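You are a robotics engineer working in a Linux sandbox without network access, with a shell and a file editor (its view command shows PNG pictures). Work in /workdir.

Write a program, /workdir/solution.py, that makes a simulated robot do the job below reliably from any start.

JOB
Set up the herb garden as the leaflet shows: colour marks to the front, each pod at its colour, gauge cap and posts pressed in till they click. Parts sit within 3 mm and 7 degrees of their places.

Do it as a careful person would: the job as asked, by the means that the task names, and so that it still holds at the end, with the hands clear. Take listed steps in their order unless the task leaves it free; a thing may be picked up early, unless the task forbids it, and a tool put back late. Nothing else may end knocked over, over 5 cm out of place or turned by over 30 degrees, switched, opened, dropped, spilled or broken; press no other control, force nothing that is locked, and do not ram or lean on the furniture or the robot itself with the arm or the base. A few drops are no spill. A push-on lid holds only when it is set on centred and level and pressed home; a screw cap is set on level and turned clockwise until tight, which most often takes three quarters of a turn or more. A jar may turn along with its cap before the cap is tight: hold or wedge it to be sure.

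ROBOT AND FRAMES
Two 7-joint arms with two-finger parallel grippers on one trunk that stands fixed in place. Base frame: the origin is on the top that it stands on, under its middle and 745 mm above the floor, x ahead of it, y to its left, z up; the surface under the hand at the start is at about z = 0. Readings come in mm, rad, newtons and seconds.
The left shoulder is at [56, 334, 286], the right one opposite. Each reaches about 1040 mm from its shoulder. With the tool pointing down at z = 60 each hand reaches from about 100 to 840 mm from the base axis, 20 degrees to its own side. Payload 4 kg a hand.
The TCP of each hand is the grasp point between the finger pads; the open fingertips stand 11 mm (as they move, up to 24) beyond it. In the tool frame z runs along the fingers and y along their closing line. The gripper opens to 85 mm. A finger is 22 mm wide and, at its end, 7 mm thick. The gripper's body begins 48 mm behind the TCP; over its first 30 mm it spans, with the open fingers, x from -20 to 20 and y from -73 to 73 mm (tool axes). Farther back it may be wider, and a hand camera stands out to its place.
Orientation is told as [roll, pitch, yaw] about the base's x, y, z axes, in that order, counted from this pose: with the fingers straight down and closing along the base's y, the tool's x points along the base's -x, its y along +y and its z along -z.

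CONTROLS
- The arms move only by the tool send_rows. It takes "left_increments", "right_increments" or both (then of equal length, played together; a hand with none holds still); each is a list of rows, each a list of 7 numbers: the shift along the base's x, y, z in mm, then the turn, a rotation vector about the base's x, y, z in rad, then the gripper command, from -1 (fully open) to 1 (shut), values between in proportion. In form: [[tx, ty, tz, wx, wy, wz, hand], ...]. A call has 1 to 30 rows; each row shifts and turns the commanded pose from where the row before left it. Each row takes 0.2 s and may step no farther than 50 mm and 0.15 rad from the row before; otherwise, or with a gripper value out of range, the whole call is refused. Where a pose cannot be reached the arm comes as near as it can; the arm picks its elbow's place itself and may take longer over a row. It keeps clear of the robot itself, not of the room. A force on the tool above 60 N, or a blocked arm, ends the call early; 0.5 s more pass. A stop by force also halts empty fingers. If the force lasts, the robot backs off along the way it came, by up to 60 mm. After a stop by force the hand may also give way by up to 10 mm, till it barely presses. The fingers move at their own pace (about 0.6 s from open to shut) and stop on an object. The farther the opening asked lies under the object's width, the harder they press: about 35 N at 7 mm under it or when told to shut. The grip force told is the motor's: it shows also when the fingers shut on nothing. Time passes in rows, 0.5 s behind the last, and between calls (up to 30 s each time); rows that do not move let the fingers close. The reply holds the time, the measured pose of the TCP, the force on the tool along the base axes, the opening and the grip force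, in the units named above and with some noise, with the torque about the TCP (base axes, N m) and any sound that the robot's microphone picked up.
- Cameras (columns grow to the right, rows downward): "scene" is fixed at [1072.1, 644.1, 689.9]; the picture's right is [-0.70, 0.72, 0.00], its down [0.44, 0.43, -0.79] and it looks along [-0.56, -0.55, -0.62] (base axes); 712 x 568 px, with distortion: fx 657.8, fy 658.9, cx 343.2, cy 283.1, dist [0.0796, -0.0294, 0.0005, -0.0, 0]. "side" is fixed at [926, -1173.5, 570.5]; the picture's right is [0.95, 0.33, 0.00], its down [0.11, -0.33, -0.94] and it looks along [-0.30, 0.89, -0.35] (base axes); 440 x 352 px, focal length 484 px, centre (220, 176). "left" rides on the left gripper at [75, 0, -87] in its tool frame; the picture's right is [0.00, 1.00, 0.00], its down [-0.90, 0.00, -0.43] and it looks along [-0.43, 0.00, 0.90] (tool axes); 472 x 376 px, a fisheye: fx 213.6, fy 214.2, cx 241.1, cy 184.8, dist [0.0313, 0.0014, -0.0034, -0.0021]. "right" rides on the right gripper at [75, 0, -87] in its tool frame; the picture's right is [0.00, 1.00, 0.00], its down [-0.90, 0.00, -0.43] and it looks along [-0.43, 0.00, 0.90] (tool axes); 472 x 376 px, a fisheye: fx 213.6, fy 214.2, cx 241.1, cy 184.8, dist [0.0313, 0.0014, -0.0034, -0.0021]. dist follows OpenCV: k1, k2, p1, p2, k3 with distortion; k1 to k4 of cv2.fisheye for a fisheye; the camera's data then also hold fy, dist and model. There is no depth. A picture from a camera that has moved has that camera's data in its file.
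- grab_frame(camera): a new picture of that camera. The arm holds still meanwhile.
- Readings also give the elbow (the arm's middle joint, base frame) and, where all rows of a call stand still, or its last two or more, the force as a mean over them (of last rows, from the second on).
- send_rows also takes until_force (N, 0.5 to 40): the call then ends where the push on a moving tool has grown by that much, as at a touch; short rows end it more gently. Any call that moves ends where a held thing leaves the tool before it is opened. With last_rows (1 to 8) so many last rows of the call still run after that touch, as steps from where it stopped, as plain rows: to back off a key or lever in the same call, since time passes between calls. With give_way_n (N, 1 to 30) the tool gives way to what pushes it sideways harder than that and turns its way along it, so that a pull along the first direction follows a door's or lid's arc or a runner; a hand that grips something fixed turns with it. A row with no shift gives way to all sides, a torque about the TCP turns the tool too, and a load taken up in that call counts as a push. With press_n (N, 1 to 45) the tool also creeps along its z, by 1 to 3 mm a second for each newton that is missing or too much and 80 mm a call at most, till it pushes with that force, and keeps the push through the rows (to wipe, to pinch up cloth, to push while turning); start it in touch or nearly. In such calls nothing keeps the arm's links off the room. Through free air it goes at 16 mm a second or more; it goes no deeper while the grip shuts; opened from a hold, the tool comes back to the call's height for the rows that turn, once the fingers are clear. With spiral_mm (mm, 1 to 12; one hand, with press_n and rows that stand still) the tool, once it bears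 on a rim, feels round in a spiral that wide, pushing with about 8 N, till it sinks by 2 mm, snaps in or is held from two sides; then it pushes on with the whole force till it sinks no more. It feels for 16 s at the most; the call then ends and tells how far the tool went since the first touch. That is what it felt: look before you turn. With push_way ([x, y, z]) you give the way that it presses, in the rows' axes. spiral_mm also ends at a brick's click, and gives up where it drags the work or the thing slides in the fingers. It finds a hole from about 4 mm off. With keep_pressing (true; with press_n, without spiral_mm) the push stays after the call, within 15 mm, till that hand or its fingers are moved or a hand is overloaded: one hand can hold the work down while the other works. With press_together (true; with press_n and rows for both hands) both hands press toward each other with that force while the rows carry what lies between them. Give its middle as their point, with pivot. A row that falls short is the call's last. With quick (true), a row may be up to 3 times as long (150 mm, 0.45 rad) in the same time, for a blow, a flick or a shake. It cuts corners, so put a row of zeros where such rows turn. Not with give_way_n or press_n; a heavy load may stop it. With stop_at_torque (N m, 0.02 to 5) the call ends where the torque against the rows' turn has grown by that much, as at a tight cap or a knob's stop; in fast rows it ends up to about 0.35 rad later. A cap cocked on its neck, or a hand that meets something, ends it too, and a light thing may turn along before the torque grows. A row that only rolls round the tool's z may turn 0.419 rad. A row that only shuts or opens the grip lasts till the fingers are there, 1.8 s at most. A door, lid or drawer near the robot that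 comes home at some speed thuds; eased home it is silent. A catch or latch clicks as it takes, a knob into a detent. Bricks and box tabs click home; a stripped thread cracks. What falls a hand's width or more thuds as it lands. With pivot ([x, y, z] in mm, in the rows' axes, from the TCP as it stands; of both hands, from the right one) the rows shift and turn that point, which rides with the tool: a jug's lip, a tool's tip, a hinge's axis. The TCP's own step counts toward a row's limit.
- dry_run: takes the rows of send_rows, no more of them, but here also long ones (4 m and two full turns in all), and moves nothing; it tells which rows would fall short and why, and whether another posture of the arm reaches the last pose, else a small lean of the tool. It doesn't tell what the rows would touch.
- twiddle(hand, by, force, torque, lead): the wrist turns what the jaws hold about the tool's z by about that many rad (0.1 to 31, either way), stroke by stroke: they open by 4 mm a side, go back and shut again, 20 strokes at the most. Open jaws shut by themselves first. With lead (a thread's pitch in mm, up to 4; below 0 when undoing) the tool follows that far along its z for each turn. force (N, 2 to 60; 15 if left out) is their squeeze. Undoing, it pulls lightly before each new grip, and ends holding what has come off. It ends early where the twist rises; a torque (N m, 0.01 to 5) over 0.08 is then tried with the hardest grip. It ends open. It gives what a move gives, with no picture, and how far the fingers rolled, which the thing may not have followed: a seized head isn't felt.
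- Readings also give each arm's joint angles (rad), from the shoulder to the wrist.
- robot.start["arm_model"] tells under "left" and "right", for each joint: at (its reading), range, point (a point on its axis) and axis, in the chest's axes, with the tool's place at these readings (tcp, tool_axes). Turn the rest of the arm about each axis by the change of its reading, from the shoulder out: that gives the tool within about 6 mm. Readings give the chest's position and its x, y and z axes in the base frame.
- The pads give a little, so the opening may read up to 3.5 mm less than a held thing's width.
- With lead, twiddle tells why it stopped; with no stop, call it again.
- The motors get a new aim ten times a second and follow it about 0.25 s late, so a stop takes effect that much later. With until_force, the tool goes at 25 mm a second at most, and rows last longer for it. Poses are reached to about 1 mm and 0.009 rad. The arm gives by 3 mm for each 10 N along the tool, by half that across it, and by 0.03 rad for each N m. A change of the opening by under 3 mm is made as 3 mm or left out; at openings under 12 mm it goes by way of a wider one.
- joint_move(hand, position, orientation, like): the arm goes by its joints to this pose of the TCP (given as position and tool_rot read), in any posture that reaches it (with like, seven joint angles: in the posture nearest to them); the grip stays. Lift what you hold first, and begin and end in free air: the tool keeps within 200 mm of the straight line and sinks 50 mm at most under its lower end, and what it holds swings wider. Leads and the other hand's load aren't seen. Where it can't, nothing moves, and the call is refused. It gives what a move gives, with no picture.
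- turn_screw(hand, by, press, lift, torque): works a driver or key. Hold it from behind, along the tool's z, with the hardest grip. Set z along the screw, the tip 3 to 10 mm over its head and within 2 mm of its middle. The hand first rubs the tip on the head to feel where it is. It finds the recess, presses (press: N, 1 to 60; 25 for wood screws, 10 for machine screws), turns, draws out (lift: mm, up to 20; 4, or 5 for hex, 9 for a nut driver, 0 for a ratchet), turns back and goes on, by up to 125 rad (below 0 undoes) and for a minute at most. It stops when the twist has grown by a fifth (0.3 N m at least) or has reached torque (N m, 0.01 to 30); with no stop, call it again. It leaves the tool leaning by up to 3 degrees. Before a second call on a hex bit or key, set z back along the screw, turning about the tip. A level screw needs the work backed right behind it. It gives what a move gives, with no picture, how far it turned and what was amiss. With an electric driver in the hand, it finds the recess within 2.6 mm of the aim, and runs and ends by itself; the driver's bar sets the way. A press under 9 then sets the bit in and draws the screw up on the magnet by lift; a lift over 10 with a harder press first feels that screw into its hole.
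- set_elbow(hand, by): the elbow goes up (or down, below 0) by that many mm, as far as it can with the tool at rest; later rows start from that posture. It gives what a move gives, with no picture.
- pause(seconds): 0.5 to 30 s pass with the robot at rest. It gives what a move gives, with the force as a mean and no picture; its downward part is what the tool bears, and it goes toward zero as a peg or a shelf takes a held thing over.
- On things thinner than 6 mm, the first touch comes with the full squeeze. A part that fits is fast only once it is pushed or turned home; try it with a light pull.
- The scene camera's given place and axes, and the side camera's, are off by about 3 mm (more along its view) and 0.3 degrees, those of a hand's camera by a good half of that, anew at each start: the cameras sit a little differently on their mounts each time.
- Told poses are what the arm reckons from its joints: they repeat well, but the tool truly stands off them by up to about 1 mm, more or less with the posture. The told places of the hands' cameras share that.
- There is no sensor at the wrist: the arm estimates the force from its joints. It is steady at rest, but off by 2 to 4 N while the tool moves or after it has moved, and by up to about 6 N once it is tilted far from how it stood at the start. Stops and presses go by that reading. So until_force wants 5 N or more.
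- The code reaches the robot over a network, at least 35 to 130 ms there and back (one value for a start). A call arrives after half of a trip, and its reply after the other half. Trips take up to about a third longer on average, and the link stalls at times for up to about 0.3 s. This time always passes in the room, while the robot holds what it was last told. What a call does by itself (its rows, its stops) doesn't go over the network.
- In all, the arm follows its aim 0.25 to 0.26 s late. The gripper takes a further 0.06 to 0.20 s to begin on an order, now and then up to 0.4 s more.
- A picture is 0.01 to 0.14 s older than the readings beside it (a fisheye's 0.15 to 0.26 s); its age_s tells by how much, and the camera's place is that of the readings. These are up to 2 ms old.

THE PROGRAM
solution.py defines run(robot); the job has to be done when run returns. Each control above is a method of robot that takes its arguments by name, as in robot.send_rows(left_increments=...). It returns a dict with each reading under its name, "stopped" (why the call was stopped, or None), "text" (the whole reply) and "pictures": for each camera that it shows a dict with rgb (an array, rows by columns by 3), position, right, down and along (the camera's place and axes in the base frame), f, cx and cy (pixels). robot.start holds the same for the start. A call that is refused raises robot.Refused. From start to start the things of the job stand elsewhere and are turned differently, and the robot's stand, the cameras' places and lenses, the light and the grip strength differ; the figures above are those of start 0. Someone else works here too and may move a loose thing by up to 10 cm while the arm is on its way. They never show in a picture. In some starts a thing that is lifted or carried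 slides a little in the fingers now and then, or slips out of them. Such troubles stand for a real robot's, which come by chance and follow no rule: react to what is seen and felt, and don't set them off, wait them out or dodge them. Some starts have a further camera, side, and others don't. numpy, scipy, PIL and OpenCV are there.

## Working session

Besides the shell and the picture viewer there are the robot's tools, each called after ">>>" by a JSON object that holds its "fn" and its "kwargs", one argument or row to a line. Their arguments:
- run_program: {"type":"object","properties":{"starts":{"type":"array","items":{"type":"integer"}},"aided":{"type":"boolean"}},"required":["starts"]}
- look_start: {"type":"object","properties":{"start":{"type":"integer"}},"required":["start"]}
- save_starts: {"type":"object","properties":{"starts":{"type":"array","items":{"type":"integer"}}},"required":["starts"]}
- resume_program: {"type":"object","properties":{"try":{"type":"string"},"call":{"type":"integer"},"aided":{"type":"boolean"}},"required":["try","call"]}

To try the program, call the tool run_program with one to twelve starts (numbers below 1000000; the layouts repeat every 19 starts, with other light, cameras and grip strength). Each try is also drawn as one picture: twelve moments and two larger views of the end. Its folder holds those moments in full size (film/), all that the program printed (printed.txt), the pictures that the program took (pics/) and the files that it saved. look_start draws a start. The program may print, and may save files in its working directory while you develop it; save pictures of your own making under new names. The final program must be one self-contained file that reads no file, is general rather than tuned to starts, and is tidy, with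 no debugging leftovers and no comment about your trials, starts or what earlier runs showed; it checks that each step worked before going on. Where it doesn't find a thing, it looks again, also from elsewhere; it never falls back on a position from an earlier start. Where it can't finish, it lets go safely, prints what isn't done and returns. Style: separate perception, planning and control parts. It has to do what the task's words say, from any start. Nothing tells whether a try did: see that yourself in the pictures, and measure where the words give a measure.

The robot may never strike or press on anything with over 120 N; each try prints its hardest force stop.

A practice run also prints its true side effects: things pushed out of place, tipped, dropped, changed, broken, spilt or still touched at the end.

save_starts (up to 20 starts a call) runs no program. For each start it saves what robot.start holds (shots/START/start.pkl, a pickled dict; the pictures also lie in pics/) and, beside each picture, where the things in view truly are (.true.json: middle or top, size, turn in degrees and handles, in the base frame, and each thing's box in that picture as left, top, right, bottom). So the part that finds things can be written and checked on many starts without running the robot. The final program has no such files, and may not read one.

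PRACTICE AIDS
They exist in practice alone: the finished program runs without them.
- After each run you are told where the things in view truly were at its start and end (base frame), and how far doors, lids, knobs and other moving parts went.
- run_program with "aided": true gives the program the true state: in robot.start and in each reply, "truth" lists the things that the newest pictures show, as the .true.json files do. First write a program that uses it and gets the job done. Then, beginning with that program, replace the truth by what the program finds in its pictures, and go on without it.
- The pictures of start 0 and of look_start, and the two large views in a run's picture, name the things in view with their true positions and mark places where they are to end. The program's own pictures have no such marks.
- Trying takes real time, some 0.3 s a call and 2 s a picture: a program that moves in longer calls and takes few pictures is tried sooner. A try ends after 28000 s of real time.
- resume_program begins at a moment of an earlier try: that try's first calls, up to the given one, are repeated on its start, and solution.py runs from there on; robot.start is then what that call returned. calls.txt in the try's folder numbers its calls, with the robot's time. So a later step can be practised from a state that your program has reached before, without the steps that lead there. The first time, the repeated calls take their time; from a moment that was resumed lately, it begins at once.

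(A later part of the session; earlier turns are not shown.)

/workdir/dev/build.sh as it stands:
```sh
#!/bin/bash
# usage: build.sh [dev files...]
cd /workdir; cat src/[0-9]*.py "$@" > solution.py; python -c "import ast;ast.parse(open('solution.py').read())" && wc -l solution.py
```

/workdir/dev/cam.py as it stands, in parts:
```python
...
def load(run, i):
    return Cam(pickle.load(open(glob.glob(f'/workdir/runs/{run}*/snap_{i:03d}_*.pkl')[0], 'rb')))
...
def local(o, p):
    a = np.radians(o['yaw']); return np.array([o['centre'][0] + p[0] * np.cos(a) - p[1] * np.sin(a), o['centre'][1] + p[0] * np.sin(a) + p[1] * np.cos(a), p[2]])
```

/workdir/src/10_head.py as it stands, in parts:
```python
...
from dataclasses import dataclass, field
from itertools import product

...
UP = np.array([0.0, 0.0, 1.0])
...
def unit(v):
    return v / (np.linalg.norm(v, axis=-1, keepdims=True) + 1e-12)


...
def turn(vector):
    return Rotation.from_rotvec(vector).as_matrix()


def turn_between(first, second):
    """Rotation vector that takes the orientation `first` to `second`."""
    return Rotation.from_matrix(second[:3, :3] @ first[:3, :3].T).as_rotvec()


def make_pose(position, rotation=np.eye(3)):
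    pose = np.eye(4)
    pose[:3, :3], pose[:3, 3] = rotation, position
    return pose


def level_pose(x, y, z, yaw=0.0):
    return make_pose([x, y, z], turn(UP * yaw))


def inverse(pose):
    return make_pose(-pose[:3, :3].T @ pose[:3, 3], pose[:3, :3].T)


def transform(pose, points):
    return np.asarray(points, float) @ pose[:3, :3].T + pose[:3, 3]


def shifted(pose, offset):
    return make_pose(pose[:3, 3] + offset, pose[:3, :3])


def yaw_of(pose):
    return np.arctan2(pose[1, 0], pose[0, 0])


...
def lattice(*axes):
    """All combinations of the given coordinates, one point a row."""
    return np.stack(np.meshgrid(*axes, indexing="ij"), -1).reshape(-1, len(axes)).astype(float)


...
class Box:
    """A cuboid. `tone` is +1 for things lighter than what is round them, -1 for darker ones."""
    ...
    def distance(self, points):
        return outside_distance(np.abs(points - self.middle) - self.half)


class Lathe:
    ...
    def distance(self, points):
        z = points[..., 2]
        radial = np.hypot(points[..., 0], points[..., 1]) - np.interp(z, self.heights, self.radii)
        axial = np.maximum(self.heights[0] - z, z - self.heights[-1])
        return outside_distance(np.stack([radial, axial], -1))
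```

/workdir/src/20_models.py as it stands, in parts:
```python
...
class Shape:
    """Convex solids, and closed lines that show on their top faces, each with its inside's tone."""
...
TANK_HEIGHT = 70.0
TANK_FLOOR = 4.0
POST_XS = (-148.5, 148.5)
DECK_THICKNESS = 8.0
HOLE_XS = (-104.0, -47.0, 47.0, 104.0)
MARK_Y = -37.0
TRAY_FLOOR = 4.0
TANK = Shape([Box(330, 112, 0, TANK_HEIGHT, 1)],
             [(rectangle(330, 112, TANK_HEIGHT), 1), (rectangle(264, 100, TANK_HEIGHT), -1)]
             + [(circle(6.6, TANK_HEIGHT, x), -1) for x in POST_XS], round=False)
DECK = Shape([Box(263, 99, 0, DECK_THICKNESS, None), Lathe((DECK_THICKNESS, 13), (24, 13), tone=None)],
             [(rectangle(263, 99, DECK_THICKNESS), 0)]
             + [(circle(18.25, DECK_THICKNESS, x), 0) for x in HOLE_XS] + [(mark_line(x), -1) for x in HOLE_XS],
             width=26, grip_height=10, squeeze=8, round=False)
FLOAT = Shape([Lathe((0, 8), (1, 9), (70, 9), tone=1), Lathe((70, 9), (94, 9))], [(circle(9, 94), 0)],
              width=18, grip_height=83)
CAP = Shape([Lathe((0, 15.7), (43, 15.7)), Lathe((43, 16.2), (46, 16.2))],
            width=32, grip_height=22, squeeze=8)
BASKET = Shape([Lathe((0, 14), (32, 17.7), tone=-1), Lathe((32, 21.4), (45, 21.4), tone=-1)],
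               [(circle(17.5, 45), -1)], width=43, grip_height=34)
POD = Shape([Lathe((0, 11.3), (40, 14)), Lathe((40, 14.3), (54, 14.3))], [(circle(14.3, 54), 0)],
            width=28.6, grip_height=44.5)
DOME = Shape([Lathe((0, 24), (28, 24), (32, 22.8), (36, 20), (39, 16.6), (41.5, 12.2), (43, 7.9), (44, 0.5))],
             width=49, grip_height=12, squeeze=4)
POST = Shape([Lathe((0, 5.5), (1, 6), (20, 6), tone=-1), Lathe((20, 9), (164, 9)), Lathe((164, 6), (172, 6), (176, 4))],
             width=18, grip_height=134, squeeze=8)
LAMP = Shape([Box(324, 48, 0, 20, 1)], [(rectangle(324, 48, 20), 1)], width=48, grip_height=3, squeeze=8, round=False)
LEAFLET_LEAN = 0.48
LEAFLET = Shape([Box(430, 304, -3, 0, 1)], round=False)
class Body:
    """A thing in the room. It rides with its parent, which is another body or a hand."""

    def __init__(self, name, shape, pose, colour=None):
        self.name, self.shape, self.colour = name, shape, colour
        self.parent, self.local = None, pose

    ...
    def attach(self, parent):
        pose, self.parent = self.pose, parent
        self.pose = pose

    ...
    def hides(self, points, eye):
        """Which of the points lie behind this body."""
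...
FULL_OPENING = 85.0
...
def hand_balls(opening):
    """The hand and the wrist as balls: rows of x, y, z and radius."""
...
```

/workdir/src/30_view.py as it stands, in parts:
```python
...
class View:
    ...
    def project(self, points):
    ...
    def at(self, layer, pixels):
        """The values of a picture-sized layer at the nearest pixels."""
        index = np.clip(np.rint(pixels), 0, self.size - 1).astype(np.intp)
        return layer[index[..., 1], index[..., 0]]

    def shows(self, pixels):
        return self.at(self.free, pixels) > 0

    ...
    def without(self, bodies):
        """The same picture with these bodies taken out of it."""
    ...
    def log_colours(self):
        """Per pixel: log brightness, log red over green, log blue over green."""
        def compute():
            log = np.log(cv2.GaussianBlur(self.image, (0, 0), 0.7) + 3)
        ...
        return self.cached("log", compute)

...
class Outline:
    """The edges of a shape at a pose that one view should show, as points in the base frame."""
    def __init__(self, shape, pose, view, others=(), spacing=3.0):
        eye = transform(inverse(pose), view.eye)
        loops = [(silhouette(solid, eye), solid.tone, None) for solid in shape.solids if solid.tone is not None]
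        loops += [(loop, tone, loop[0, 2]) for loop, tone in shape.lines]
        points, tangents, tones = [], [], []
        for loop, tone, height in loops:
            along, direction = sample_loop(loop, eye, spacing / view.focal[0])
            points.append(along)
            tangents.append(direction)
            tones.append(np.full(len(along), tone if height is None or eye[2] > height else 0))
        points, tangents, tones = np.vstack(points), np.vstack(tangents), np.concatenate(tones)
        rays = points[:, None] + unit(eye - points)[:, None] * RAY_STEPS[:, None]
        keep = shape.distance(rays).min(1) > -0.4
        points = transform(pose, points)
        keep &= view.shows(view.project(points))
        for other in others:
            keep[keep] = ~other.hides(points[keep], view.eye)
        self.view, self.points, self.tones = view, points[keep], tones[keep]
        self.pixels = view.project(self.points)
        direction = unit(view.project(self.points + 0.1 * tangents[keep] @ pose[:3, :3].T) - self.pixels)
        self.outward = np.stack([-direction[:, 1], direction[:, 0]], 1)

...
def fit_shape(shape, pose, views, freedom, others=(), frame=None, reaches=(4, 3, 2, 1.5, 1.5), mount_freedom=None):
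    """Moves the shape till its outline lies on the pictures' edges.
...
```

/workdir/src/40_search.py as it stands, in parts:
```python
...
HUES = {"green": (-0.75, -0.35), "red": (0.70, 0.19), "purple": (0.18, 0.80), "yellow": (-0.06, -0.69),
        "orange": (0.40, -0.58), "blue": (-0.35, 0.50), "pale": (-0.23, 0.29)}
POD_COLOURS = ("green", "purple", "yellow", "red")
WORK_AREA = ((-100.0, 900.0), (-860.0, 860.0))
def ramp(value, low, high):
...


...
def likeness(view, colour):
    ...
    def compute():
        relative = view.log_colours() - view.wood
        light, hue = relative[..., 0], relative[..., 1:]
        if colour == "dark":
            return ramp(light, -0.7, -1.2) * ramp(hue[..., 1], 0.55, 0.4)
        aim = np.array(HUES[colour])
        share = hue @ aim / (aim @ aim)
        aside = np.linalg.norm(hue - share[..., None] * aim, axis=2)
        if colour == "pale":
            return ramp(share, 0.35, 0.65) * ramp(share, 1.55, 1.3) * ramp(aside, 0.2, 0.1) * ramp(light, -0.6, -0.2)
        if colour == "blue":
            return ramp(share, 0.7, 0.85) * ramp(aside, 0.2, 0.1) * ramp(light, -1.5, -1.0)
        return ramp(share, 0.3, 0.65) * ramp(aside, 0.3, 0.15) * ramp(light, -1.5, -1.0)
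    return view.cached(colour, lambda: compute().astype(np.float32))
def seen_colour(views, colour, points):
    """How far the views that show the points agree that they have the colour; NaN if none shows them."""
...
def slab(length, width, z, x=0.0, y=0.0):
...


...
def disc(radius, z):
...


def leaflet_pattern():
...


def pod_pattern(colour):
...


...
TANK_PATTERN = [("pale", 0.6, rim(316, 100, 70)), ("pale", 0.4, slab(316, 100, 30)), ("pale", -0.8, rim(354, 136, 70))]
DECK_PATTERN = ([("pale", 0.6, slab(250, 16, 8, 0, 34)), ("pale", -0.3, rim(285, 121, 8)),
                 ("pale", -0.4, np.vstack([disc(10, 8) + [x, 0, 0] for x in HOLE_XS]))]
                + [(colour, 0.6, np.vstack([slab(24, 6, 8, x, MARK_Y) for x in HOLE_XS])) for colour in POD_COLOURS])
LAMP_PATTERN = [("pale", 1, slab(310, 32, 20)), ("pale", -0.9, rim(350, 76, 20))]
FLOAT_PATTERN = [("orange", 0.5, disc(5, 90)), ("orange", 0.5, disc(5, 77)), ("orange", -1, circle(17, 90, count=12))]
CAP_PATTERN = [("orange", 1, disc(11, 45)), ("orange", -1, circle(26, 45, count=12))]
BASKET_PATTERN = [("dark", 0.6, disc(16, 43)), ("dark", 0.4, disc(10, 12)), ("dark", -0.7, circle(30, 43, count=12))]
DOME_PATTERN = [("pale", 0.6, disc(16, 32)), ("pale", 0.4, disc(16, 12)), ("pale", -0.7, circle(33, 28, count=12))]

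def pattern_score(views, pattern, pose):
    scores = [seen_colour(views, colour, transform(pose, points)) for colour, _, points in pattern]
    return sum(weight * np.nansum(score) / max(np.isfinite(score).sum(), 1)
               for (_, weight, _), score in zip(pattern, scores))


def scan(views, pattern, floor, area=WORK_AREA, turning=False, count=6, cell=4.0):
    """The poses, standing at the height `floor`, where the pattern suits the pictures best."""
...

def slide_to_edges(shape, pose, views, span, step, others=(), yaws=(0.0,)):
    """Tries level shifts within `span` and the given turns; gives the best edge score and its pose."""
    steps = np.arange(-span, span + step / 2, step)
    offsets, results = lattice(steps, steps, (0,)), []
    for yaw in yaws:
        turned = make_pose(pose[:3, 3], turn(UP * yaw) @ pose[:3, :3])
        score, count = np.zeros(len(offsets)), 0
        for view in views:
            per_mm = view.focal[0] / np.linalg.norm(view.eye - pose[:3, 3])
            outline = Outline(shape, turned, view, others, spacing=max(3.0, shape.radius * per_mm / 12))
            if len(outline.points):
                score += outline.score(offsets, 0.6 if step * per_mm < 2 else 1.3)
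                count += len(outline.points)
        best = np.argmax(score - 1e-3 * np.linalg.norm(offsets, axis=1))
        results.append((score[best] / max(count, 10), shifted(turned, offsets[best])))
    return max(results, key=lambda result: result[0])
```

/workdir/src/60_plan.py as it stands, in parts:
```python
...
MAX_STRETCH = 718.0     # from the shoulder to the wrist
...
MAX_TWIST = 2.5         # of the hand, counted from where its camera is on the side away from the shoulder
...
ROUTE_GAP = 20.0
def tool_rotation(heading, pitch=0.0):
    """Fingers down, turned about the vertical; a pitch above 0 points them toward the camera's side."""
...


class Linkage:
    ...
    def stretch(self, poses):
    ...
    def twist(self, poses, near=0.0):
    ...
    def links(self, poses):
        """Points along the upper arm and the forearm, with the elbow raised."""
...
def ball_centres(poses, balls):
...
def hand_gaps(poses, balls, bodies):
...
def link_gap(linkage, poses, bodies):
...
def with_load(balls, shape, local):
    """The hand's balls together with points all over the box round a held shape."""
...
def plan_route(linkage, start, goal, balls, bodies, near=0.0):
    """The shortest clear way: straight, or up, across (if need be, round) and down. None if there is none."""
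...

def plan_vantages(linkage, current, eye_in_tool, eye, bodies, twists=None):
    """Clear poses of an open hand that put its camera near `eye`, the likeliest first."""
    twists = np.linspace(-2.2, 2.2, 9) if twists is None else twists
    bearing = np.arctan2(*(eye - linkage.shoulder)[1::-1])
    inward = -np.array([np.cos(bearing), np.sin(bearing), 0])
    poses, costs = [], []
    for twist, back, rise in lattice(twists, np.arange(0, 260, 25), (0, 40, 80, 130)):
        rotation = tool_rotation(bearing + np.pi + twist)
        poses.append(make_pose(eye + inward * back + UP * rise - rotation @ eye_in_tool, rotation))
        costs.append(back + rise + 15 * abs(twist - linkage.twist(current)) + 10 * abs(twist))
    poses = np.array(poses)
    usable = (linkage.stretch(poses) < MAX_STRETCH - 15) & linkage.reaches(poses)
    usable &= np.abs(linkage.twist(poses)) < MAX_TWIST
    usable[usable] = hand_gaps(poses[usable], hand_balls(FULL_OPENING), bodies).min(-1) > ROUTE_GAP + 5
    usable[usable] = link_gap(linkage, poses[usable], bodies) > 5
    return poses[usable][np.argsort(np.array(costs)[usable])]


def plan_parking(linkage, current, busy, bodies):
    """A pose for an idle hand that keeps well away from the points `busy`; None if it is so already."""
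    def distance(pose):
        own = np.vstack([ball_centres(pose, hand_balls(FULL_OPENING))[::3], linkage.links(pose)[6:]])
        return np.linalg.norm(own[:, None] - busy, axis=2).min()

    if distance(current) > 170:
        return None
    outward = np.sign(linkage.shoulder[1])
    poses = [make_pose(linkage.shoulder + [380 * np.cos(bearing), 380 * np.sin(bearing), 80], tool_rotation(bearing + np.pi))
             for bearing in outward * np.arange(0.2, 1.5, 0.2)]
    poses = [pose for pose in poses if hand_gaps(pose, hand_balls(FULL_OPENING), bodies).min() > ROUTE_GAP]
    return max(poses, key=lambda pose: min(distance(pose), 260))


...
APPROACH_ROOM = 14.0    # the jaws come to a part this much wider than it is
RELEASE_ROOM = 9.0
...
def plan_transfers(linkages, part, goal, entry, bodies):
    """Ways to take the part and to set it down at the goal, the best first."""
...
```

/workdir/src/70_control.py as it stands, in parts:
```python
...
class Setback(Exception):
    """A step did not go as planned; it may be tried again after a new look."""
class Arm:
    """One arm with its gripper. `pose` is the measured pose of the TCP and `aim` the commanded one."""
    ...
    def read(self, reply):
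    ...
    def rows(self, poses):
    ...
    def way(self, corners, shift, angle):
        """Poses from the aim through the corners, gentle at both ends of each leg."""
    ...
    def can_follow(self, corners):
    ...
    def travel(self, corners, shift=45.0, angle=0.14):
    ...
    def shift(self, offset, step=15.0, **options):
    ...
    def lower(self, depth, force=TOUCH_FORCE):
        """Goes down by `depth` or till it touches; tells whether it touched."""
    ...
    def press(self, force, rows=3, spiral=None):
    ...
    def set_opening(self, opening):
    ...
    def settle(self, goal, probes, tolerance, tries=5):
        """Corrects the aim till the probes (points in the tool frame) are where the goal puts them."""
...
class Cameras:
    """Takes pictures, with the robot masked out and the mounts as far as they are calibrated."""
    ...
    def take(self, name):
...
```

```bash
cd /workdir; python - <<'E'
p='/workdir/src/40_search.py'; s=open(p).read()
i=s.index("def slide_to_edges")
s=s[:i]+'''def slide_to_edges(shape, pose, views, span, step, others=()):
    """Tries level shifts within `span`; gives the edge score on which the views agree best, and its pose."""
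    steps = np.arange(-span, span + step / 2, step)
    offsets, scores = lattice(steps, steps, (0,)), []
    for view in views:
        per_mm = view.focal[0] / np.linalg.norm(view.eye - pose[:3, 3])
        outline = Outline(shape, pose, view, others, spacing=max(2.0, shape.radius * per_mm / 14))
        if outline.share > 0.3:
            scores.append(outline.score(offsets, 0.6 if step * per_mm < 2 else 1.3) / len(outline.points))
    if not scores:
        return np.nan, pose
    score = (2 * np.mean(scores, 0) + np.min(scores, 0)) / 3
    best = np.argmax(score - 1e-5 * np.linalg.norm(offsets, axis=1))
    return score[best], shifted(pose, offsets[best])


'''
s=s.replace('''        if colour == "blue":
            return ramp(share, 0.7, 0.85) * ramp(aside, 0.2, 0.1) * ramp(light, -1.5, -1.0)
''','''        if colour == "grey":
            return ramp(share, 0.15, 0.4) * ramp(share, 1.6, 1.3) * ramp(aside, 0.2, 0.1) * ramp(light, -1.4, -1.0)
''').replace('''"blue": (-0.35, 0.50), "pale": (-0.23, 0.29)}''','''"pale": (-0.23, 0.29), "grey": (-0.23, 0.29)}''')
s=s.replace('''

def pattern_score''','''POST_PATTERN = [("grey", 0.2, disc(4, z)) for z in (45, 75, 105, 135, 160)]


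def pattern_score''')
open(p,'w').write(s)
p='/workdir/src/30_view.py'; s=open(p).read()
s=s.replace('''        points = transform(pose, points)
        keep &= view.shows(view.project(points))
        for other in others:
            keep[keep] = ~other.hides(points[keep], view.eye)
''','''        points, whole = transform(pose, points), keep.sum()
        keep &= view.shows(view.project(points))
        for other in others:
            keep[keep] = ~other.hides(points[keep], view.eye)
        self.share = keep.sum() / max(whole, 1)
''')
open(p,'w').write(s)
p='/workdir/src/20_models.py'; s=open(p).read()
s=s.replace("TANK_FLOOR = 4.0\n","TANK_FLOOR = 4.0\nLEDGE_HEIGHT = 62.0\n")
s=s.replace('''FLOAT = Shape(''','''GARDEN = Shape(TANK.solids, [line for line in TANK.lines if line is not TANK.lines[1]]
               + [(loop + UP * LEDGE_HEIGHT, tone) for loop, tone in DECK.lines], round=False)
FLOAT = Shape(''')
s=s.replace('''    def __init__(self, name, shape, pose, colour=None):
        self.name, self.shape, self.colour = name, shape, colour
''','''    def __init__(self, name, shape, pose):
        self.name, self.shape = name, shape
''')
open(p,'w').write(s)
p='/workdir/src/60_plan.py'; s=open(p).read()
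i=s.index("def plan_vantages"); j=s.index("def plan_parking")
s=s[:i]+'''def plan_vantages(linkage, current, eye_in_tool, target, height, bodies, twist=None):
    """Clear poses of an open hand whose camera has the target well in view from `height`, the best first."""
    bearing = np.arctan2(*(target - linkage.shoulder)[1::-1])
    inward = -np.array([np.cos(bearing), np.sin(bearing), 0])
    wanted = np.clip(linkage.twist(current), -1.0, 1.0) if twist is None else twist
    poses, costs = [], []
    for change, back, rise, pitch in lattice((0, -0.4, 0.4, -0.9, 0.9), np.arange(0, 200, 30), (0, 40, 90), (0, 0.3)):
        rotation = tool_rotation(bearing + np.pi + wanted + change, pitch)
        sight = rotation @ [-0.17, 0, 1]
        poses.append(make_pose(target + sight * (height + rise) / sight[2] + inward * back - rotation @ eye_in_tool, rotation))
        costs.append(back + rise + 80 * abs(change) + 150 * pitch)
    poses = np.array(poses)
    usable = (linkage.stretch(poses) < MAX_STRETCH - 10) & linkage.reaches(poses)
    usable &= np.abs(linkage.twist(poses)) < MAX_TWIST
    usable[usable] = hand_gaps(poses[usable], hand_balls(FULL_OPENING), bodies).min(-1) > ROUTE_GAP + 5
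    usable[usable] = link_gap(linkage, poses[usable], bodies) > 5
    return list(poses[usable][np.argsort(np.array(costs)[usable])])


def plan_overlooks(linkage, grasp, eye_in_tool, part, bodies):
    """Poses, turned like the grasp, from which the camera looks down on the part from close by."""
    aside = (transform(grasp, eye_in_tool) - part.middle) * [1, 1, 0]
    poses = np.array([shifted(grasp, UP * rise - aside * share) for rise in (70, 100, 130, 170, 210, 250)
                      for share in (0.9, 0.5, 0.0)])
    usable = linkage.reaches(poses) & (hand_gaps(poses, hand_balls(FULL_OPENING), bodies).min(-1) > ROUTE_GAP)
    return list(poses[usable])


'''+s[j:]
open(p,'w').write(s)
E
cat > src/50_scene.py <<'E'
# ---------------------------------------------------------------------------
# Perception: what is where
# ---------------------------------------------------------------------------

@dataclass
class Kind:
    """A sort of part: how it looks, at what heights it may rest, and how many the kit has."""
    shape: Shape
    pattern: list
    floors: tuple = (TRAY_FLOOR,)
    count: int = 1


KINDS = {"deck": Kind(DECK, DECK_PATTERN, (12.0, 2.0)), "lamp": Kind(LAMP, LAMP_PATTERN, (18.0, 4.0)),
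         **{colour + " pod": Kind(POD, pod_pattern(colour)) for colour in POD_COLOURS},
         "basket": Kind(BASKET, BASKET_PATTERN, count=4), "dome": Kind(DOME, DOME_PATTERN, count=4),
         "cap": Kind(CAP, CAP_PATTERN), "float": Kind(FLOAT, FLOAT_PATTERN), "post": Kind(POST, POST_PATTERN, count=2)}
MIN_COLOUR, MIN_EDGES = 0.4, 0.2
MOUNT_FREEDOM = (2.0, 2.0, 2.0, 0.004, 0.004, 0.004)
FIXED_MOUNT_FREEDOM = (3.0, 3.0, 5.0, 0.005, 0.005, 0.005)


def around(point, span):
    return tuple((centre - span, centre + span) for centre in point[:2])


def resting_freedom(shape):
    return (3, 3, 2, 0.01, 0.01, 1e-6) if shape.round else (5, 5, 6, 0.05, 0.05, 0.04)


class Scene:
    """The tank, the leaflet, the parts that are installed, and the loose parts as far as they are found."""

    def __init__(self):
        self.tank = self.leaflet = None
        self.loose, self.installed = [], []

    def bodies(self, *but):
        return [body for body in [self.tank, self.leaflet, *self.installed, *self.loose] if body and body not in but]

    def missing(self):
        names = [body.name for body in self.loose + self.installed]
        return [name for name, kind in KINDS.items() if names.count(name) < kind.count]

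    def find_leaflet(self, views):
        for score, foot in scan(views, leaflet_pattern(), 0, turning=True, count=1, cell=6.0):
            if score > MIN_COLOUR:
                board = foot @ make_pose([0, 0, 0], turn([np.pi / 2 - LEAFLET_LEAN, 0, 0])) @ level_pose(0, 152, 0)
                self.leaflet = Body("leaflet", LEAFLET, board)
        return self.leaflet is not None

    def find_tank(self, views, area=WORK_AREA):
        """Finds the tank; of its two ways round it keeps the one nearer to that known so far."""
        shape, results = self.tank.shape if self.tank else TANK, []
        for colour, pose in scan(views, TANK_PATTERN, 0, area, turning=True, count=3):
            if self.tank and pose[:3, 0] @ self.tank.pose[:3, 0] < 0:
                pose = pose @ level_pose(0, 0, 0, np.pi)
            pose = slide_to_edges(TANK, pose, views, 12, 3)[1]
            fit = fit_shape(TANK, pose, views, (6, 6, 0.5, 0.002, 0.002, 0.04), reaches=(8, 5, 3, 2, 1.5))
            results.append((colour * fit.support, fit.pose))
        score, pose = max(results, key=lambda result: result[0], default=(0, None))
        if score > 0.1:
            self.tank = self.tank or Body("tank", shape, pose)
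            self.tank.pose = pose
        return score > 0.1

    def calibrate(self, views):
        """Fits the tank and the mount of one hand's camera to pictures taken with the hand turned several ways."""
        fit = fit_shape(self.tank.shape, self.tank.pose, views, (6, 6, 0.3, 0.002, 0.002, 0.02), self.installed,
                        reaches=(6, 4, 3, 2, 1.5, 1.5), mount_freedom=MOUNT_FREEDOM)
        if fit.support < 0.5:
            return None
        self.tank.pose = fit.pose
        return inverse(views[0].told) @ views[0].pose

    def calibrate_fixed(self, view):
        """The mount of a fixed camera that makes it see the tank where the hands see it."""
        before = view.pose
        fit = fit_shape(self.tank.shape, self.tank.pose, [view], np.full(6, 1e-6), self.installed,
                        reaches=(6, 4, 3, 2, 1.5), mount_freedom=FIXED_MOUNT_FREEDOM)
        if fit.support < 0.4 or fit.count < 60:
            view.pose = before
        return inverse(view.told) @ view.pose

    def find_front(self, views):
        """Turns the tank's frame so that the wall with the green stripe is its front; tells whether that is plain."""
        stripes = []
        for side in (-1, 1):
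            wall = transform(self.tank.pose, lattice(np.arange(-80, 81, 4), (56 * side,), np.arange(20, 51, 1.5)))
            normal, seen = self.tank.pose[:3, 1] * side, []
            for view in views:
                sight, pixels = view.eye - wall.mean(0), view.project(wall)
                shown = view.shows(pixels)
                for body in self.bodies(self.tank):
                    shown[shown] = ~body.hides(wall[shown], view.eye)
                if unit(sight) @ normal > 0.2 and shown.mean() > 0.5 and view.focal[0] * (sight @ normal) / (sight @ sight) > 0.2:
                    red = view.at(view.log_colours(), pixels[shown])[:, 1]
                    seen.append(np.median(red) - np.percentile(red, 6))
            stripes.append(max(seen, default=np.nan))
        evidence = np.nan_to_num(np.array(stripes) - 0.06)
        self.stripes = stripes
        if evidence[1] > evidence[0]:
            self.tank.pose = self.tank.pose @ level_pose(0, 0, 0, np.pi)
        return evidence.max() > 0.02

    def search(self, views, area, names=None):
        """Adds the missing parts that the views show within the area."""
        for name in [name for name in self.missing() if names is None or name in names]:
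            kind, others = KINDS[name], self.bodies()
            masked = [view.without([body for body in others if not body.shape.round]) for view in views]
            found = []
            for floor in kind.floors:
                for colour, pose in scan(masked, kind.pattern, floor, area, not kind.shape.round, 3 * kind.count + 2):
                    if colour > MIN_COLOUR:
                        found.append(self.examine(kind, pose, views, masked, others))
            self.debug = getattr(self, "debug", {}); self.debug[name] = [(round(float(s), 2), p[:3, 3].round(1).tolist()) for s, p in found]
            for score, pose in sorted(found, key=lambda result: -result[0]):
                body = Body(name, kind.shape, pose)
                if score > 0 and name in self.missing() and not self.collides(body):
                    self.loose.append(body)

    @staticmethod
    def examine(kind, pose, views, masked, others):
        """Fits a kind of part near a pose; gives how far the views bear it out (0 if not) and the pose."""
        pose = slide_to_edges(kind.shape, pose, views, 12, 2, others)[1]
        pose = fit_shape(kind.shape, pose, views, resting_freedom(kind.shape), others,
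                         reaches=(3, 2, 1.5) if kind.shape.round else (6, 4, 3, 2, 1.5)).pose
        edges = slide_to_edges(kind.shape, pose, views, 1, 1, others)[0]
        colour = pattern_score(masked, kind.pattern, pose)
        return (colour * edges if colour > MIN_COLOUR and edges > MIN_EDGES else 0.0), pose

    def collides(self, body):
        core = transform(body.pose, (body.shape.vertices[::6] + body.shape.middle) / 2)
        return any(min(other.distance(core).min(), other.distance(body.middle)) < 0 for other in self.bodies(body))

    def mark_colours(self, deck, views):
        """The colours of the deck's marks, in the order of its holes."""
        seen = np.array([[np.nanmean(seen_colour(views, colour, transform(deck.pose, slab(24, 6, 8, x, MARK_Y))))
                          for colour in POD_COLOURS] for x in HOLE_XS])
        order = max(permutations(range(4)), key=lambda order: np.nan_to_num(seen[range(4), order]).sum())
        return [POD_COLOURS[index] for index in order]

    def refine(self, part, views):
        """Fits a loose part to close views; tells whether it is still about where it was."""
        kind, others = KINDS[part.name], self.bodies(part)
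        score, pose = self.examine(kind, part.pose, views, views, others)
        if score > 0:
            part.pose = pose
        return score > 0

    def track_garden(self, view, x=0.0):
        """Fits the tank, with the deck if that is in, to a view of the place `x` along it."""
        frame = self.tank.pose @ level_pose(x, 0, TANK_HEIGHT)
        others = [body for body in self.bodies(self.tank) if body not in self.installed or body.shape is not DECK]
        fit = fit_shape(self.tank.shape, self.tank.pose, [view], (2, 2, 0.5, 0.002, 0.002, 0.01), others, frame,
                        reaches=(5, 3, 2, 1.5, 1.5))
        if fit.support > 0.45:
            self.tank.pose = fit.pose
        return fit

    def track_held(self, part, view, tool):
        """Fits a part in the jaws, where it can only have slid along the pads or turned between them."""
        spin = 1e-6 if part.shape.round else 0.02
        fit = fit_shape(part.shape, part.pose, [view], (0.7, 0.4, 1.0, 0.004, 0.015, spin), (), tool)
        if fit.support > 0.4:
            part.pose = fit.pose
        return fit


E
sed -i 's/from itertools import product/from itertools import permutations, product/' src/10_head.py
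cat > src/80_job.py <<'E'
# ---------------------------------------------------------------------------
# The job
# ---------------------------------------------------------------------------

@dataclass
class Seat:
    """A part's place in the tank's frame. From `entry` above it the part first meets what it goes into."""
    name: str
    x: float
    z: float
    entry: float
    push: float = 10.0
    clicks: bool = False


def leaflet_steps(colours):
    return ([Seat("deck", 0, LEDGE_HEIGHT, 8), Seat("float", 0, TANK_FLOOR, 82), Seat("cap", 0, 70, 28, 45, True)]
            + [Seat("basket", x, 38, 32) for x in HOLE_XS]
            + [Seat(colour + " pod", x, 40, 43) for x, colour in zip(HOLE_XS, colours)]
            + [Seat("dome", x, 70, 24) for x in HOLE_XS]
            + [Seat("post", x, 50, 20, 45, True) for x in POST_XS] + [Seat("lamp", 0, 214, 12)])


HOVER = 8.0
SURVEY_HEIGHT = 370.0
UNSEEN = Shape([Box(900, 1700, 0, 185)], round=False)


class Job:
    def __init__(self, robot):
        self.arms = {name: Arm(robot, name) for name in ("left", "right")}
        self.cameras = Cameras(robot, self.arms)
        self.scene = Scene()
        self.calibrated = set()
        self.held = None

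    # -- moving and looking

    def obstacles(self, *but):
        """The known things; while some are missing, also all the room that they could stand in."""
        bodies = self.scene.bodies(self.held, *but)
        if self.scene.missing():
            bodies.append(Body("unseen", UNSEEN, level_pose(550, 0, 0)))
        return bodies

    def balls(self, arm):
        balls = hand_balls(arm.opening)
        if self.held and self.held.parent is arm:
            return with_load(balls, self.held.shape, self.held.local)
        return balls

    def go(self, arm, goals):
        """Takes the hand to the first of the goals that it has a clear way to."""
        for goal in goals[:6]:
            route = plan_route(arm.linkage, arm.pose, goal, self.balls(arm), self.obstacles(), arm.twist)
            if route is None:
                continue
            if np.linalg.norm((goal - arm.pose)[:3, 3]) > 120:
                self.make_room(arm, route)
                if not arm.can_follow(route):
                    continue
            return arm.travel(route)
        raise Setback(f"the {arm.name} arm has no clear way")

    def make_room(self, arm, route):
        idle = next(other for other in self.arms.values() if other is not arm)
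        poses = np.array(arm.way(route, 80, 0.5))
        busy = np.concatenate([ball_centres(poses, self.balls(arm)[::5]), arm.linkage.links(poses)[:, 6:]], 1)
        parking = plan_parking(idle.linkage, idle.pose, busy.reshape(-1, 3), self.obstacles())
        if parking is not None and np.linalg.norm((parking - idle.pose)[:3, 3]) > 10:
            idle.travel(plan_route(idle.linkage, idle.pose, parking, self.balls(idle), self.obstacles(), idle.twist) or [parking])

    def nearest_arm(self, point):
        return min(self.arms.values(), key=lambda arm: np.linalg.norm((arm.linkage.shoulder - point)[:2]))

    def look_at(self, arm, target, height=SURVEY_HEIGHT, twist=None):
        eye = self.cameras.in_tool[arm.name][:3, 3]
        self.go(arm, plan_vantages(arm.linkage, arm.pose, eye, target, height, self.obstacles(), twist))
        return self.cameras.take(arm.name)

    def calibrate(self, arm):
        target = self.scene.tank.pose[:3, 3]
        twists = np.array([-1.7, 0.0, 1.7]) * (1 if arm.twist < 0 else -1)
        views = [self.look_at(arm, target, 310, twist) for twist in twists]
        mount = self.scene.calibrate(views)
        if mount is None:
            raise Setback("the tank is not where it was")
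        self.cameras.mounts[arm.name] = mount
        self.calibrated.add(arm.name)
        return views

    def survey(self, spot):
        arm = self.nearest_arm(spot)
        if arm.name not in self.calibrated:
            self.calibrate(arm)
        across = np.cross(UP, unit((spot - arm.linkage.shoulder) * [1, 1, 0]))
        views = [self.look_at(arm, spot * [1, 1, 0] + across * 70 * side, twist=0.5 * side) for side in (-1, 1)]
        views.append(self.cameras.take("scene"))
        self.scene.search(views, around(spot, 270))
        return views

    def prepare(self):
        scene, cameras = self.scene, self.cameras
        scene.find_leaflet(cameras.first_views)
        scene.find_tank(cameras.first_views)
        views = self.calibrate(self.nearest_arm(scene.tank.pose[:3, 3]))
        for name in cameras.fixed:
            views.append(cameras.take(name))
            cameras.mounts[name] = scene.calibrate_fixed(views[-1])
        masked = [view.without(scene.bodies()) for view in views]
        pods = [pose[:3, 3] for colour in POD_COLOURS for _, pose in scan(masked, pod_pattern(colour), TRAY_FLOOR, count=1)]
        decks = [pose[:3, 3] for _, pose in scan(masked, DECK_PATTERN, 12, turning=True, count=1)]
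        for spot in (np.median(pods, 0), decks[0]):
            views += self.survey(spot)
        scene.find_front(views)
        deck = next(body for body in scene.loose if body.shape is DECK)
        return leaflet_steps(scene.mark_colours(deck, views[-3:]))

    # -- taking and setting down

    def goal(self, seat):
        return self.scene.tank.pose @ level_pose(seat.x, 0, seat.z)

    def choose(self, seat):
        linkages = {name: arm.linkage for name, arm in self.arms.items()}
        options = []
        for part in self.scene.loose:
            if part.name == seat.name:
                transfers = plan_transfers(linkages, part, self.goal(seat), seat.entry, self.obstacles(part))
                options += [(part, transfer) for transfer in transfers[:10]]
        for part, transfer in sorted(options, key=lambda option: option[1].cost + 0.5 * (option[1].hand not in self.calibrated)):
            balls = with_load(hand_balls(part.shape.width), part.shape, inverse(transfer.grip))
            hover = shifted(transfer.goal @ transfer.grip, UP * (seat.entry + HOVER))
            if plan_route(linkages[transfer.hand], part.pose @ transfer.grip, hover, balls, self.obstacles(part)):
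                return part, transfer
        raise Setback(f"no way to bring a {seat.name}")

    def pick(self, arm, part, grip):
        shape, eye = part.shape, self.cameras.in_tool[arm.name][:3, 3]
        arm.asked = FULL_OPENING
        self.go(arm, plan_overlooks(arm.linkage, part.pose @ grip, eye, part, self.obstacles()))
        views = [self.cameras.take(arm.name)]
        if not self.scene.refine(part, views):
            raise Setback(f"the {part.name} is not where it was")
        rise = shape.height - shape.grip_height + 22
        self.go(arm, [shifted(part.pose @ grip, UP * rise)])
        views.append(self.cameras.take(arm.name))
        if not self.scene.refine(part, views):
            raise Setback(f"the {part.name} is not where it was")
        arm.asked = min(shape.width + APPROACH_ROOM, FULL_OPENING)
        grasp = (level_pose(*part.pose[:3, 3], yaw_of(part.pose)) if shape.round else part.pose) @ grip
        arm.travel([shifted(grasp, UP * (rise - 12))])
        if arm.lower(rise - 12):
            raise Setback(f"the fingers met something beside the {part.name}")
        arm.settle(grasp, [[0, 0, 0]], 0.7, 2)
        arm.set_opening(shape.width - shape.squeeze)
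        part.attach(arm)
        part.local[1, 3] = inverse(grip)[1, 3]
        self.held = part
        arm.shift(UP * 25, 9)

    def place(self, arm, part, seat, goal):
        shape, scene = part.shape, self.scene
        goal = inverse(scene.tank.pose) @ goal

        def seated_tool(rise):
            return shifted(scene.tank.pose @ goal @ inverse(part.local), UP * rise)

        self.go(arm, [seated_tool(seat.entry + HOVER)])
        view = self.cameras.take(arm.name)
        scene.track_held(part, view, arm.pose)
        scene.track_garden(view, seat.x)
        ends = [[0, 0, 0]] if shape.round else [[-140, 0, 0], [140, 0, 0]]
        arm.travel([seated_tool(seat.entry + 3)])
        arm.settle(seated_tool(seat.entry + 3), transform(part.local, ends), 0.5)
        arm.lower(seat.entry + 6)
        if (inverse(scene.tank.pose) @ part.pose)[2, 3] - seat.z > 2 or seat.clicks:
            arm.press(seat.push, spiral=4)
        self.cameras.take(arm.name)
        arm.set_opening(shape.width + RELEASE_ROOM)
        part.attach(scene.tank)
        part.local = goal
        scene.loose.remove(part)
        scene.installed.append(part)
        self.held = None
        if shape is DECK:
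            scene.tank.shape = GARDEN
        arm.shift(UP * (shape.height - shape.grip_height + 22))
        arm.asked = FULL_OPENING
        arm.shift(UP * 15)
        self.cameras.take(arm.name)

    def install(self, seat):
        part, transfer = self.choose(seat)
        arm = self.arms[transfer.hand]
        if arm.name not in self.calibrated:
            self.calibrate(arm)
        self.pick(arm, part, transfer.grip)
        self.place(arm, part, seat, transfer.goal)


def run(robot):
    job = Job(robot)
    for seat in job.prepare():
        job.install(seat)
E
cat > dev/wrap.py <<'E'
# ---- development wrapper (never part of the final program)
import pickle, time, json, os, traceback
np.set_printoptions(precision=2, suppress=True, linewidth=220)
_cfg = json.load(open('/workdir/dev/cfg.json')) if os.path.exists('/workdir/dev/cfg.json') else {}
_G = {'calls': 0, 'pics': 0, 'job': None, 'truth': None, 't': 0}
def _log(*a):
    with open('log.txt', 'a') as f: print(*a, file=f)
def _p(P):
    return f"{P[:3,3].round(1)} yaw {np.degrees(yaw_of(P)):.2f} tilt {(P[:2,2]*1000).round()}"
def _rel(P):
    j = _G['job']; return _p(inverse(j.scene.tank.pose) @ P)
class _Robot:
    def __init__(s, r): s._r = r; s.Refused = r.Refused; s.start = r.start
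    def __getattr__(s, n):
        f = getattr(s._r, n)
        def call(**k):
            r = f(**k); _G['calls'] += 1
            if r.get('truth'): _G['truth'] = r['truth']
            _G['t'] = r.get('time_s', _G['t'])
            if n == 'send_rows':
                h = 'left' if 'left_increments' in k else 'right'; rows = np.array(k[h + '_increments']); o = {a: b for a, b in k.items() if 'increments' not in a and a != 'push_way'}
                extra = {a: b for a, b in r.items() if not a.startswith(('left_', 'right_', 'chest', 'stopped', 'left joints', 'right joints')) and a not in ('text', 'pictures', 'time_s', 'truth')}
                st = r['stopped']; st = '' if not st else 'TOUCH' if 'as much as was asked' in st else 'STOP ' + st
                _log(f"   #{_G['calls']} t{_G['t']} {h[0]} n{len(rows)} d{rows[:,:3].sum(0).round(1)} w{(rows[:,3:6].sum(0)*1000).round()} {o or ''} -> {r[h+'_position']} F{np.round(r.get(h+'_mean force', r[h+'_wrist_force']),1)} o{r[h+'_opening']}/{r[h+'_grip_force']} {st} {extra or ''}")
            elif n == 'dry_run':
                if 'short' in r['text']: _log('   dry', r['text'][:200])
            elif n != 'grab_frame': _log(f"   #{_G['calls']}", n, k, r['text'][:300])
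            return r
        return call
def _wrap(cls, name, after=None, before=None):
    f = cls.__dict__[name]; static = isinstance(f, staticmethod); f = f.__func__ if static else f
    def g(*a, **k):
        if before: before(*a, **k)
        r = f(*a, **k)
        if after:
            try: after(r, *a, **k)
            except Exception: _log('wrapper:', traceback.format_exc())
        return r
    setattr(cls, name, staticmethod(g) if static else g)
def _bodies(j): return [(b.name, next(n for n, v in globals().items() if v is b.shape), b.pose, b is j.held) for b in j.scene.bodies()]
def _take(v, cams, name):
    _G['pics'] += 1; j = _G['job']; v.tag = _G['pics']
    d = dict(v.__dict__); d['_maps'] = {}; d['image'] = v.image.astype(np.float16)
    pickle.dump({'view': d, 'name': name, 'bodies': _bodies(j), 'truth': _G['truth'], 'tools': {h: (a.pose, a.opening) for h, a in j.arms.items()}}, open(f'v{v.tag:03d}.pkl', 'wb'))
    _log(f"  pic {v.tag} {name} #{_G['calls']}")
_wrap(Cameras, 'take', _take)
def _truth_rel(names=None):
    T = _G['truth']
    if not T: return ''
    tk = [t for t in T if t['name'] == 'herb garden tank']
    if not tk: return ''
    P = level_pose(*tk[0]['centre'][:2], 0, np.radians(tk[0]['yaw'])); out = [f"tank {tk[0]['centre']} {tk[0]['yaw']}"]
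    for t in T:
        q = transform(inverse(P), t['centre'])
        if t is not tk[0] and abs(q[0]) < 170 and abs(q[1]) < 60: out.append(f"{t['name']} {q[:2].round(1)} z{t['foot_top_z']} tilt{t['tilt']}")
    return '; '.join(out)
def _save(r, job, seat):
    _G['step'] = _G.get('step', 0) + 1
    _log(' truth:', _truth_rel())
    for a in job.arms.values(): a.robot = None
    rb = job.cameras.robot; job.cameras.robot = None; fv = job.cameras.first_views; job.cameras.first_views = []
    class P(pickle.Pickler):
        def persistent_id(s, o):
            if isinstance(o, Shape): return ('S', next(n for n, v in globals().items() if v is o))
            if isinstance(o, type) and o.__name__ in globals() and globals()[o.__name__] is o and o.__module__ == Job.__module__: return ('C', o.__name__)
    P(open(f"state{_G['step']:02d}.pkl", 'wb')).dump((job, _G['seats'], _G['step']))
    for a in job.arms.values(): a.robot = rb
    job.cameras.robot = rb; job.cameras.first_views = fv
    _log(f" saved state {_G['step']} at call {_G['calls']}")
def _restore(path, robot):
    class U(pickle.Unpickler):
        def persistent_load(s, i): return globals()[i[1]]
    job, seats, step = U(open(path, 'rb')).load()
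    for a in job.arms.values(): a.robot = robot
    job.cameras.robot = robot; _G.update(job=job, seats=seats, step=step)
    return job, seats, step
_wrap(Job, '__init__', before=lambda j, r: _G.update(job=j))
_wrap(Job, 'install', _save, lambda j, seat: _log(f"== {seat} t{_G['t']} cpu {time.process_time():.0f}"))
def _prepared(r, j):
    _G['seats'] = r; _log('tank', _p(j.scene.tank.pose), 'stripes', getattr(j.scene, 'stripes', None), 'missing', j.scene.missing(), [s.name for s in r[7:11]])
    for b in j.scene.loose: _log('  ', b.name, _p(b.pose))
    _G['step'] = -1; _save(r, j, None)
_wrap(Job, 'prepare', _prepared)
_wrap(Scene, 'search', lambda r, s, *a, **k: _log(' search', getattr(s, 'debug', None), s.__dict__.pop('debug', None) and ''))
_wrap(Scene, 'calibrate', lambda r, s, v: _log(' calib', None if r is None else (r[:3, 3].round(2), (Rotation.from_matrix(r[:3, :3]).as_rotvec() * 1000).round(1)), 'tank', _p(s.tank.pose)))
_wrap(Scene, 'refine', lambda r, s, part, views: _log('  refine', r, part.name, _p(part.pose)))
_wrap(Scene, 'track_garden', lambda r, s, *a, **k: _log(f'  garden {r.support:.2f}/{r.count}', _p(r.pose)))
_wrap(Scene, 'track_held', lambda r, s, part, view, tool: _log(f'  held {r.support:.2f}/{r.count} moved', (inverse(tool) @ r.pose - _G['loc'])[:3, 3].round(1), (turn_between(_G['loc'], inverse(tool) @ r.pose) * 1000).round()), lambda s, part, view, tool: _G.update(loc=inverse(tool) @ part.pose))
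_wrap(Job, 'choose', lambda r, j, seat: _log(' choose', r[0].name, r[0].pose[:3, 3].round(), r[1].hand, f'pitch {np.arcsin(np.hypot(*r[1].grip[:2,2])):.1f} cost {r[1].cost:.1f}'))
def _heldrel(r, *a, **k):
    j = _G['job']
    if j.held is not None and np.linalg.norm((j.held.pose - j.scene.tank.pose)[:2, 3]) < 170: _log('    part in tank frame', _rel(j.held.pose), '' if isinstance(r, dict) else r)
for _n in ('lower', 'press', 'settle'): _wrap(Arm, _n, _heldrel)
_run = run
def run(robot):
    robot = _Robot(robot)
    try:
        if _cfg.get('state'):
            job, seats, step = _restore(_cfg['state'], robot)
            if hasattr(job, 'work'): job.work(leaflet_steps([s.name.split()[0] for s in seats[7:11]])[step:_cfg.get('until')])
            else:
                for seat in leaflet_steps([s.name.split()[0] for s in seats[7:11]])[step:_cfg.get('until')]: job.install(seat)
        else: _run(robot)
    except Exception:
        _log(traceback.format_exc()); print(traceback.format_exc()[-600:])
    _log(f"end t{_G['t']} cpu {time.process_time():.0f}")
E
echo '{}' > dev/cfg.json; dev/build.sh dev/wrap.py
```

```text
1507 solution.py
```

>>> {"fn": "run_program", "kwargs": {
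  "starts": [0],
  "aided": true
}}

```text
start 0: the program ran to its end; ended at 171 s after 102 calls; force stops 1, the hardest at 78 N; side effects: none; picture: runs/007_start0/film.png
truly, at the start (base frame, mm): herb garden tank middle [532.0, -9.0, 35.0], turned -165.0 degrees; planting deck middle [510.0, -363.0, 24.0], turned -176.0 degrees; level float middle [391.0, 339.0, 51.0], turned 93.0 degrees; pod basket middle [651.0, 279.0, 27.0], turned 93.0 degrees; basil pod middle [519.0, 346.0, 31.0], turned 93.0 degrees; pod dome middle [643.0, 428.0, 26.0], turned 93.0 degrees; pod basket middle [588.0, 275.0, 27.0], turned 93.0 degrees; chive pod middle [647.0, 353.0, 31.0], turned 93.0 degrees; pod dome middle [579.0, 425.0, 26.0], turned 93.0 degrees; pod basket middle [524.0, 271.0, 27.0], turned 93.0 degrees; dill pod middle [455.0, 342.0, 31.0], turned 93.0 degrees; pod dome middle [515.0, 421.0, 26.0], turned 93.0 degrees; pod basket middle [460.0, 267.0, 27.0], turned 93.0 degrees; chilli pod middle [583.0, 350.0, 31.0], turned 93.0 degrees; pod dome middle [451.0, 417.0, 26.0], turned 93.0 degrees; grow lamp middle [529.0, -246.0, 28.0], turned -176.0 degrees
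truly, at the end (base frame, mm): herb garden tank middle [531.0, -10.0, 35.0], turned -165.0 degrees; planting deck middle [531.0, -10.0, 74.0], turned -165.0 degrees; level float middle [531.0, -11.0, 53.0], turned 64.0 degrees; pod basket middle [643.0, 263.0, 27.0], turned 101.0 degrees; basil pod middle [502.0, 310.0, 31.0], turned 102.0 degrees; pod dome middle [617.0, 412.0, 26.0], turned 100.0 degrees; pod basket middle [581.0, 252.0, 27.0], turned 101.0 degrees; chive pod middle [627.0, 336.0, 31.0], turned 101.0 degrees; pod dome middle [555.0, 401.0, 26.0], turned 100.0 degrees; pod basket middle [518.0, 241.0, 27.0], turned 101.0 degrees; dill pod middle [440.0, 296.0, 31.0], turned 104.0 degrees; pod dome middle [492.0, 391.0, 26.0], turned 100.0 degrees; pod basket middle [454.0, 232.0, 27.0], turned 99.0 degrees; chilli pod middle [565.0, 323.0, 31.0], turned 102.0 degrees; pod dome middle [428.0, 380.0, 26.0], turned 100.0 degrees; grow lamp middle [529.0, -246.0, 28.0], turned -176.0 degrees
tion.py", line 1394, in install
    self.pick(arm, part, transfer.grip)
    ~~~~~~~~~^^^^^^^^^^^^^^^^^^^^^^^^^^
  File "solution.py", line 1337, in pick
    self.go(arm, plan_overlooks(arm.linkage, part.pose @ grip, eye, part, self.obstacles()))
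    ~~~~~~~^^^^^^^^^^^^^^^^^^^^^^^^^^^^^^^^^^^^^^^^^^^^^^^^^^^^^^^^^^^^^^^^^^^^^^^^^^^^^^^^^
  File "solution.py", line 1258, in go
    return arm.travel(route)
           ~~~~~~~~~~^^^^^^^
  File "solution.py", line 1128, in travel
    raise Setback(f"the {self.name} arm was stopped on its way")
<run_path>.Setback: the left arm was stopped on its way
```

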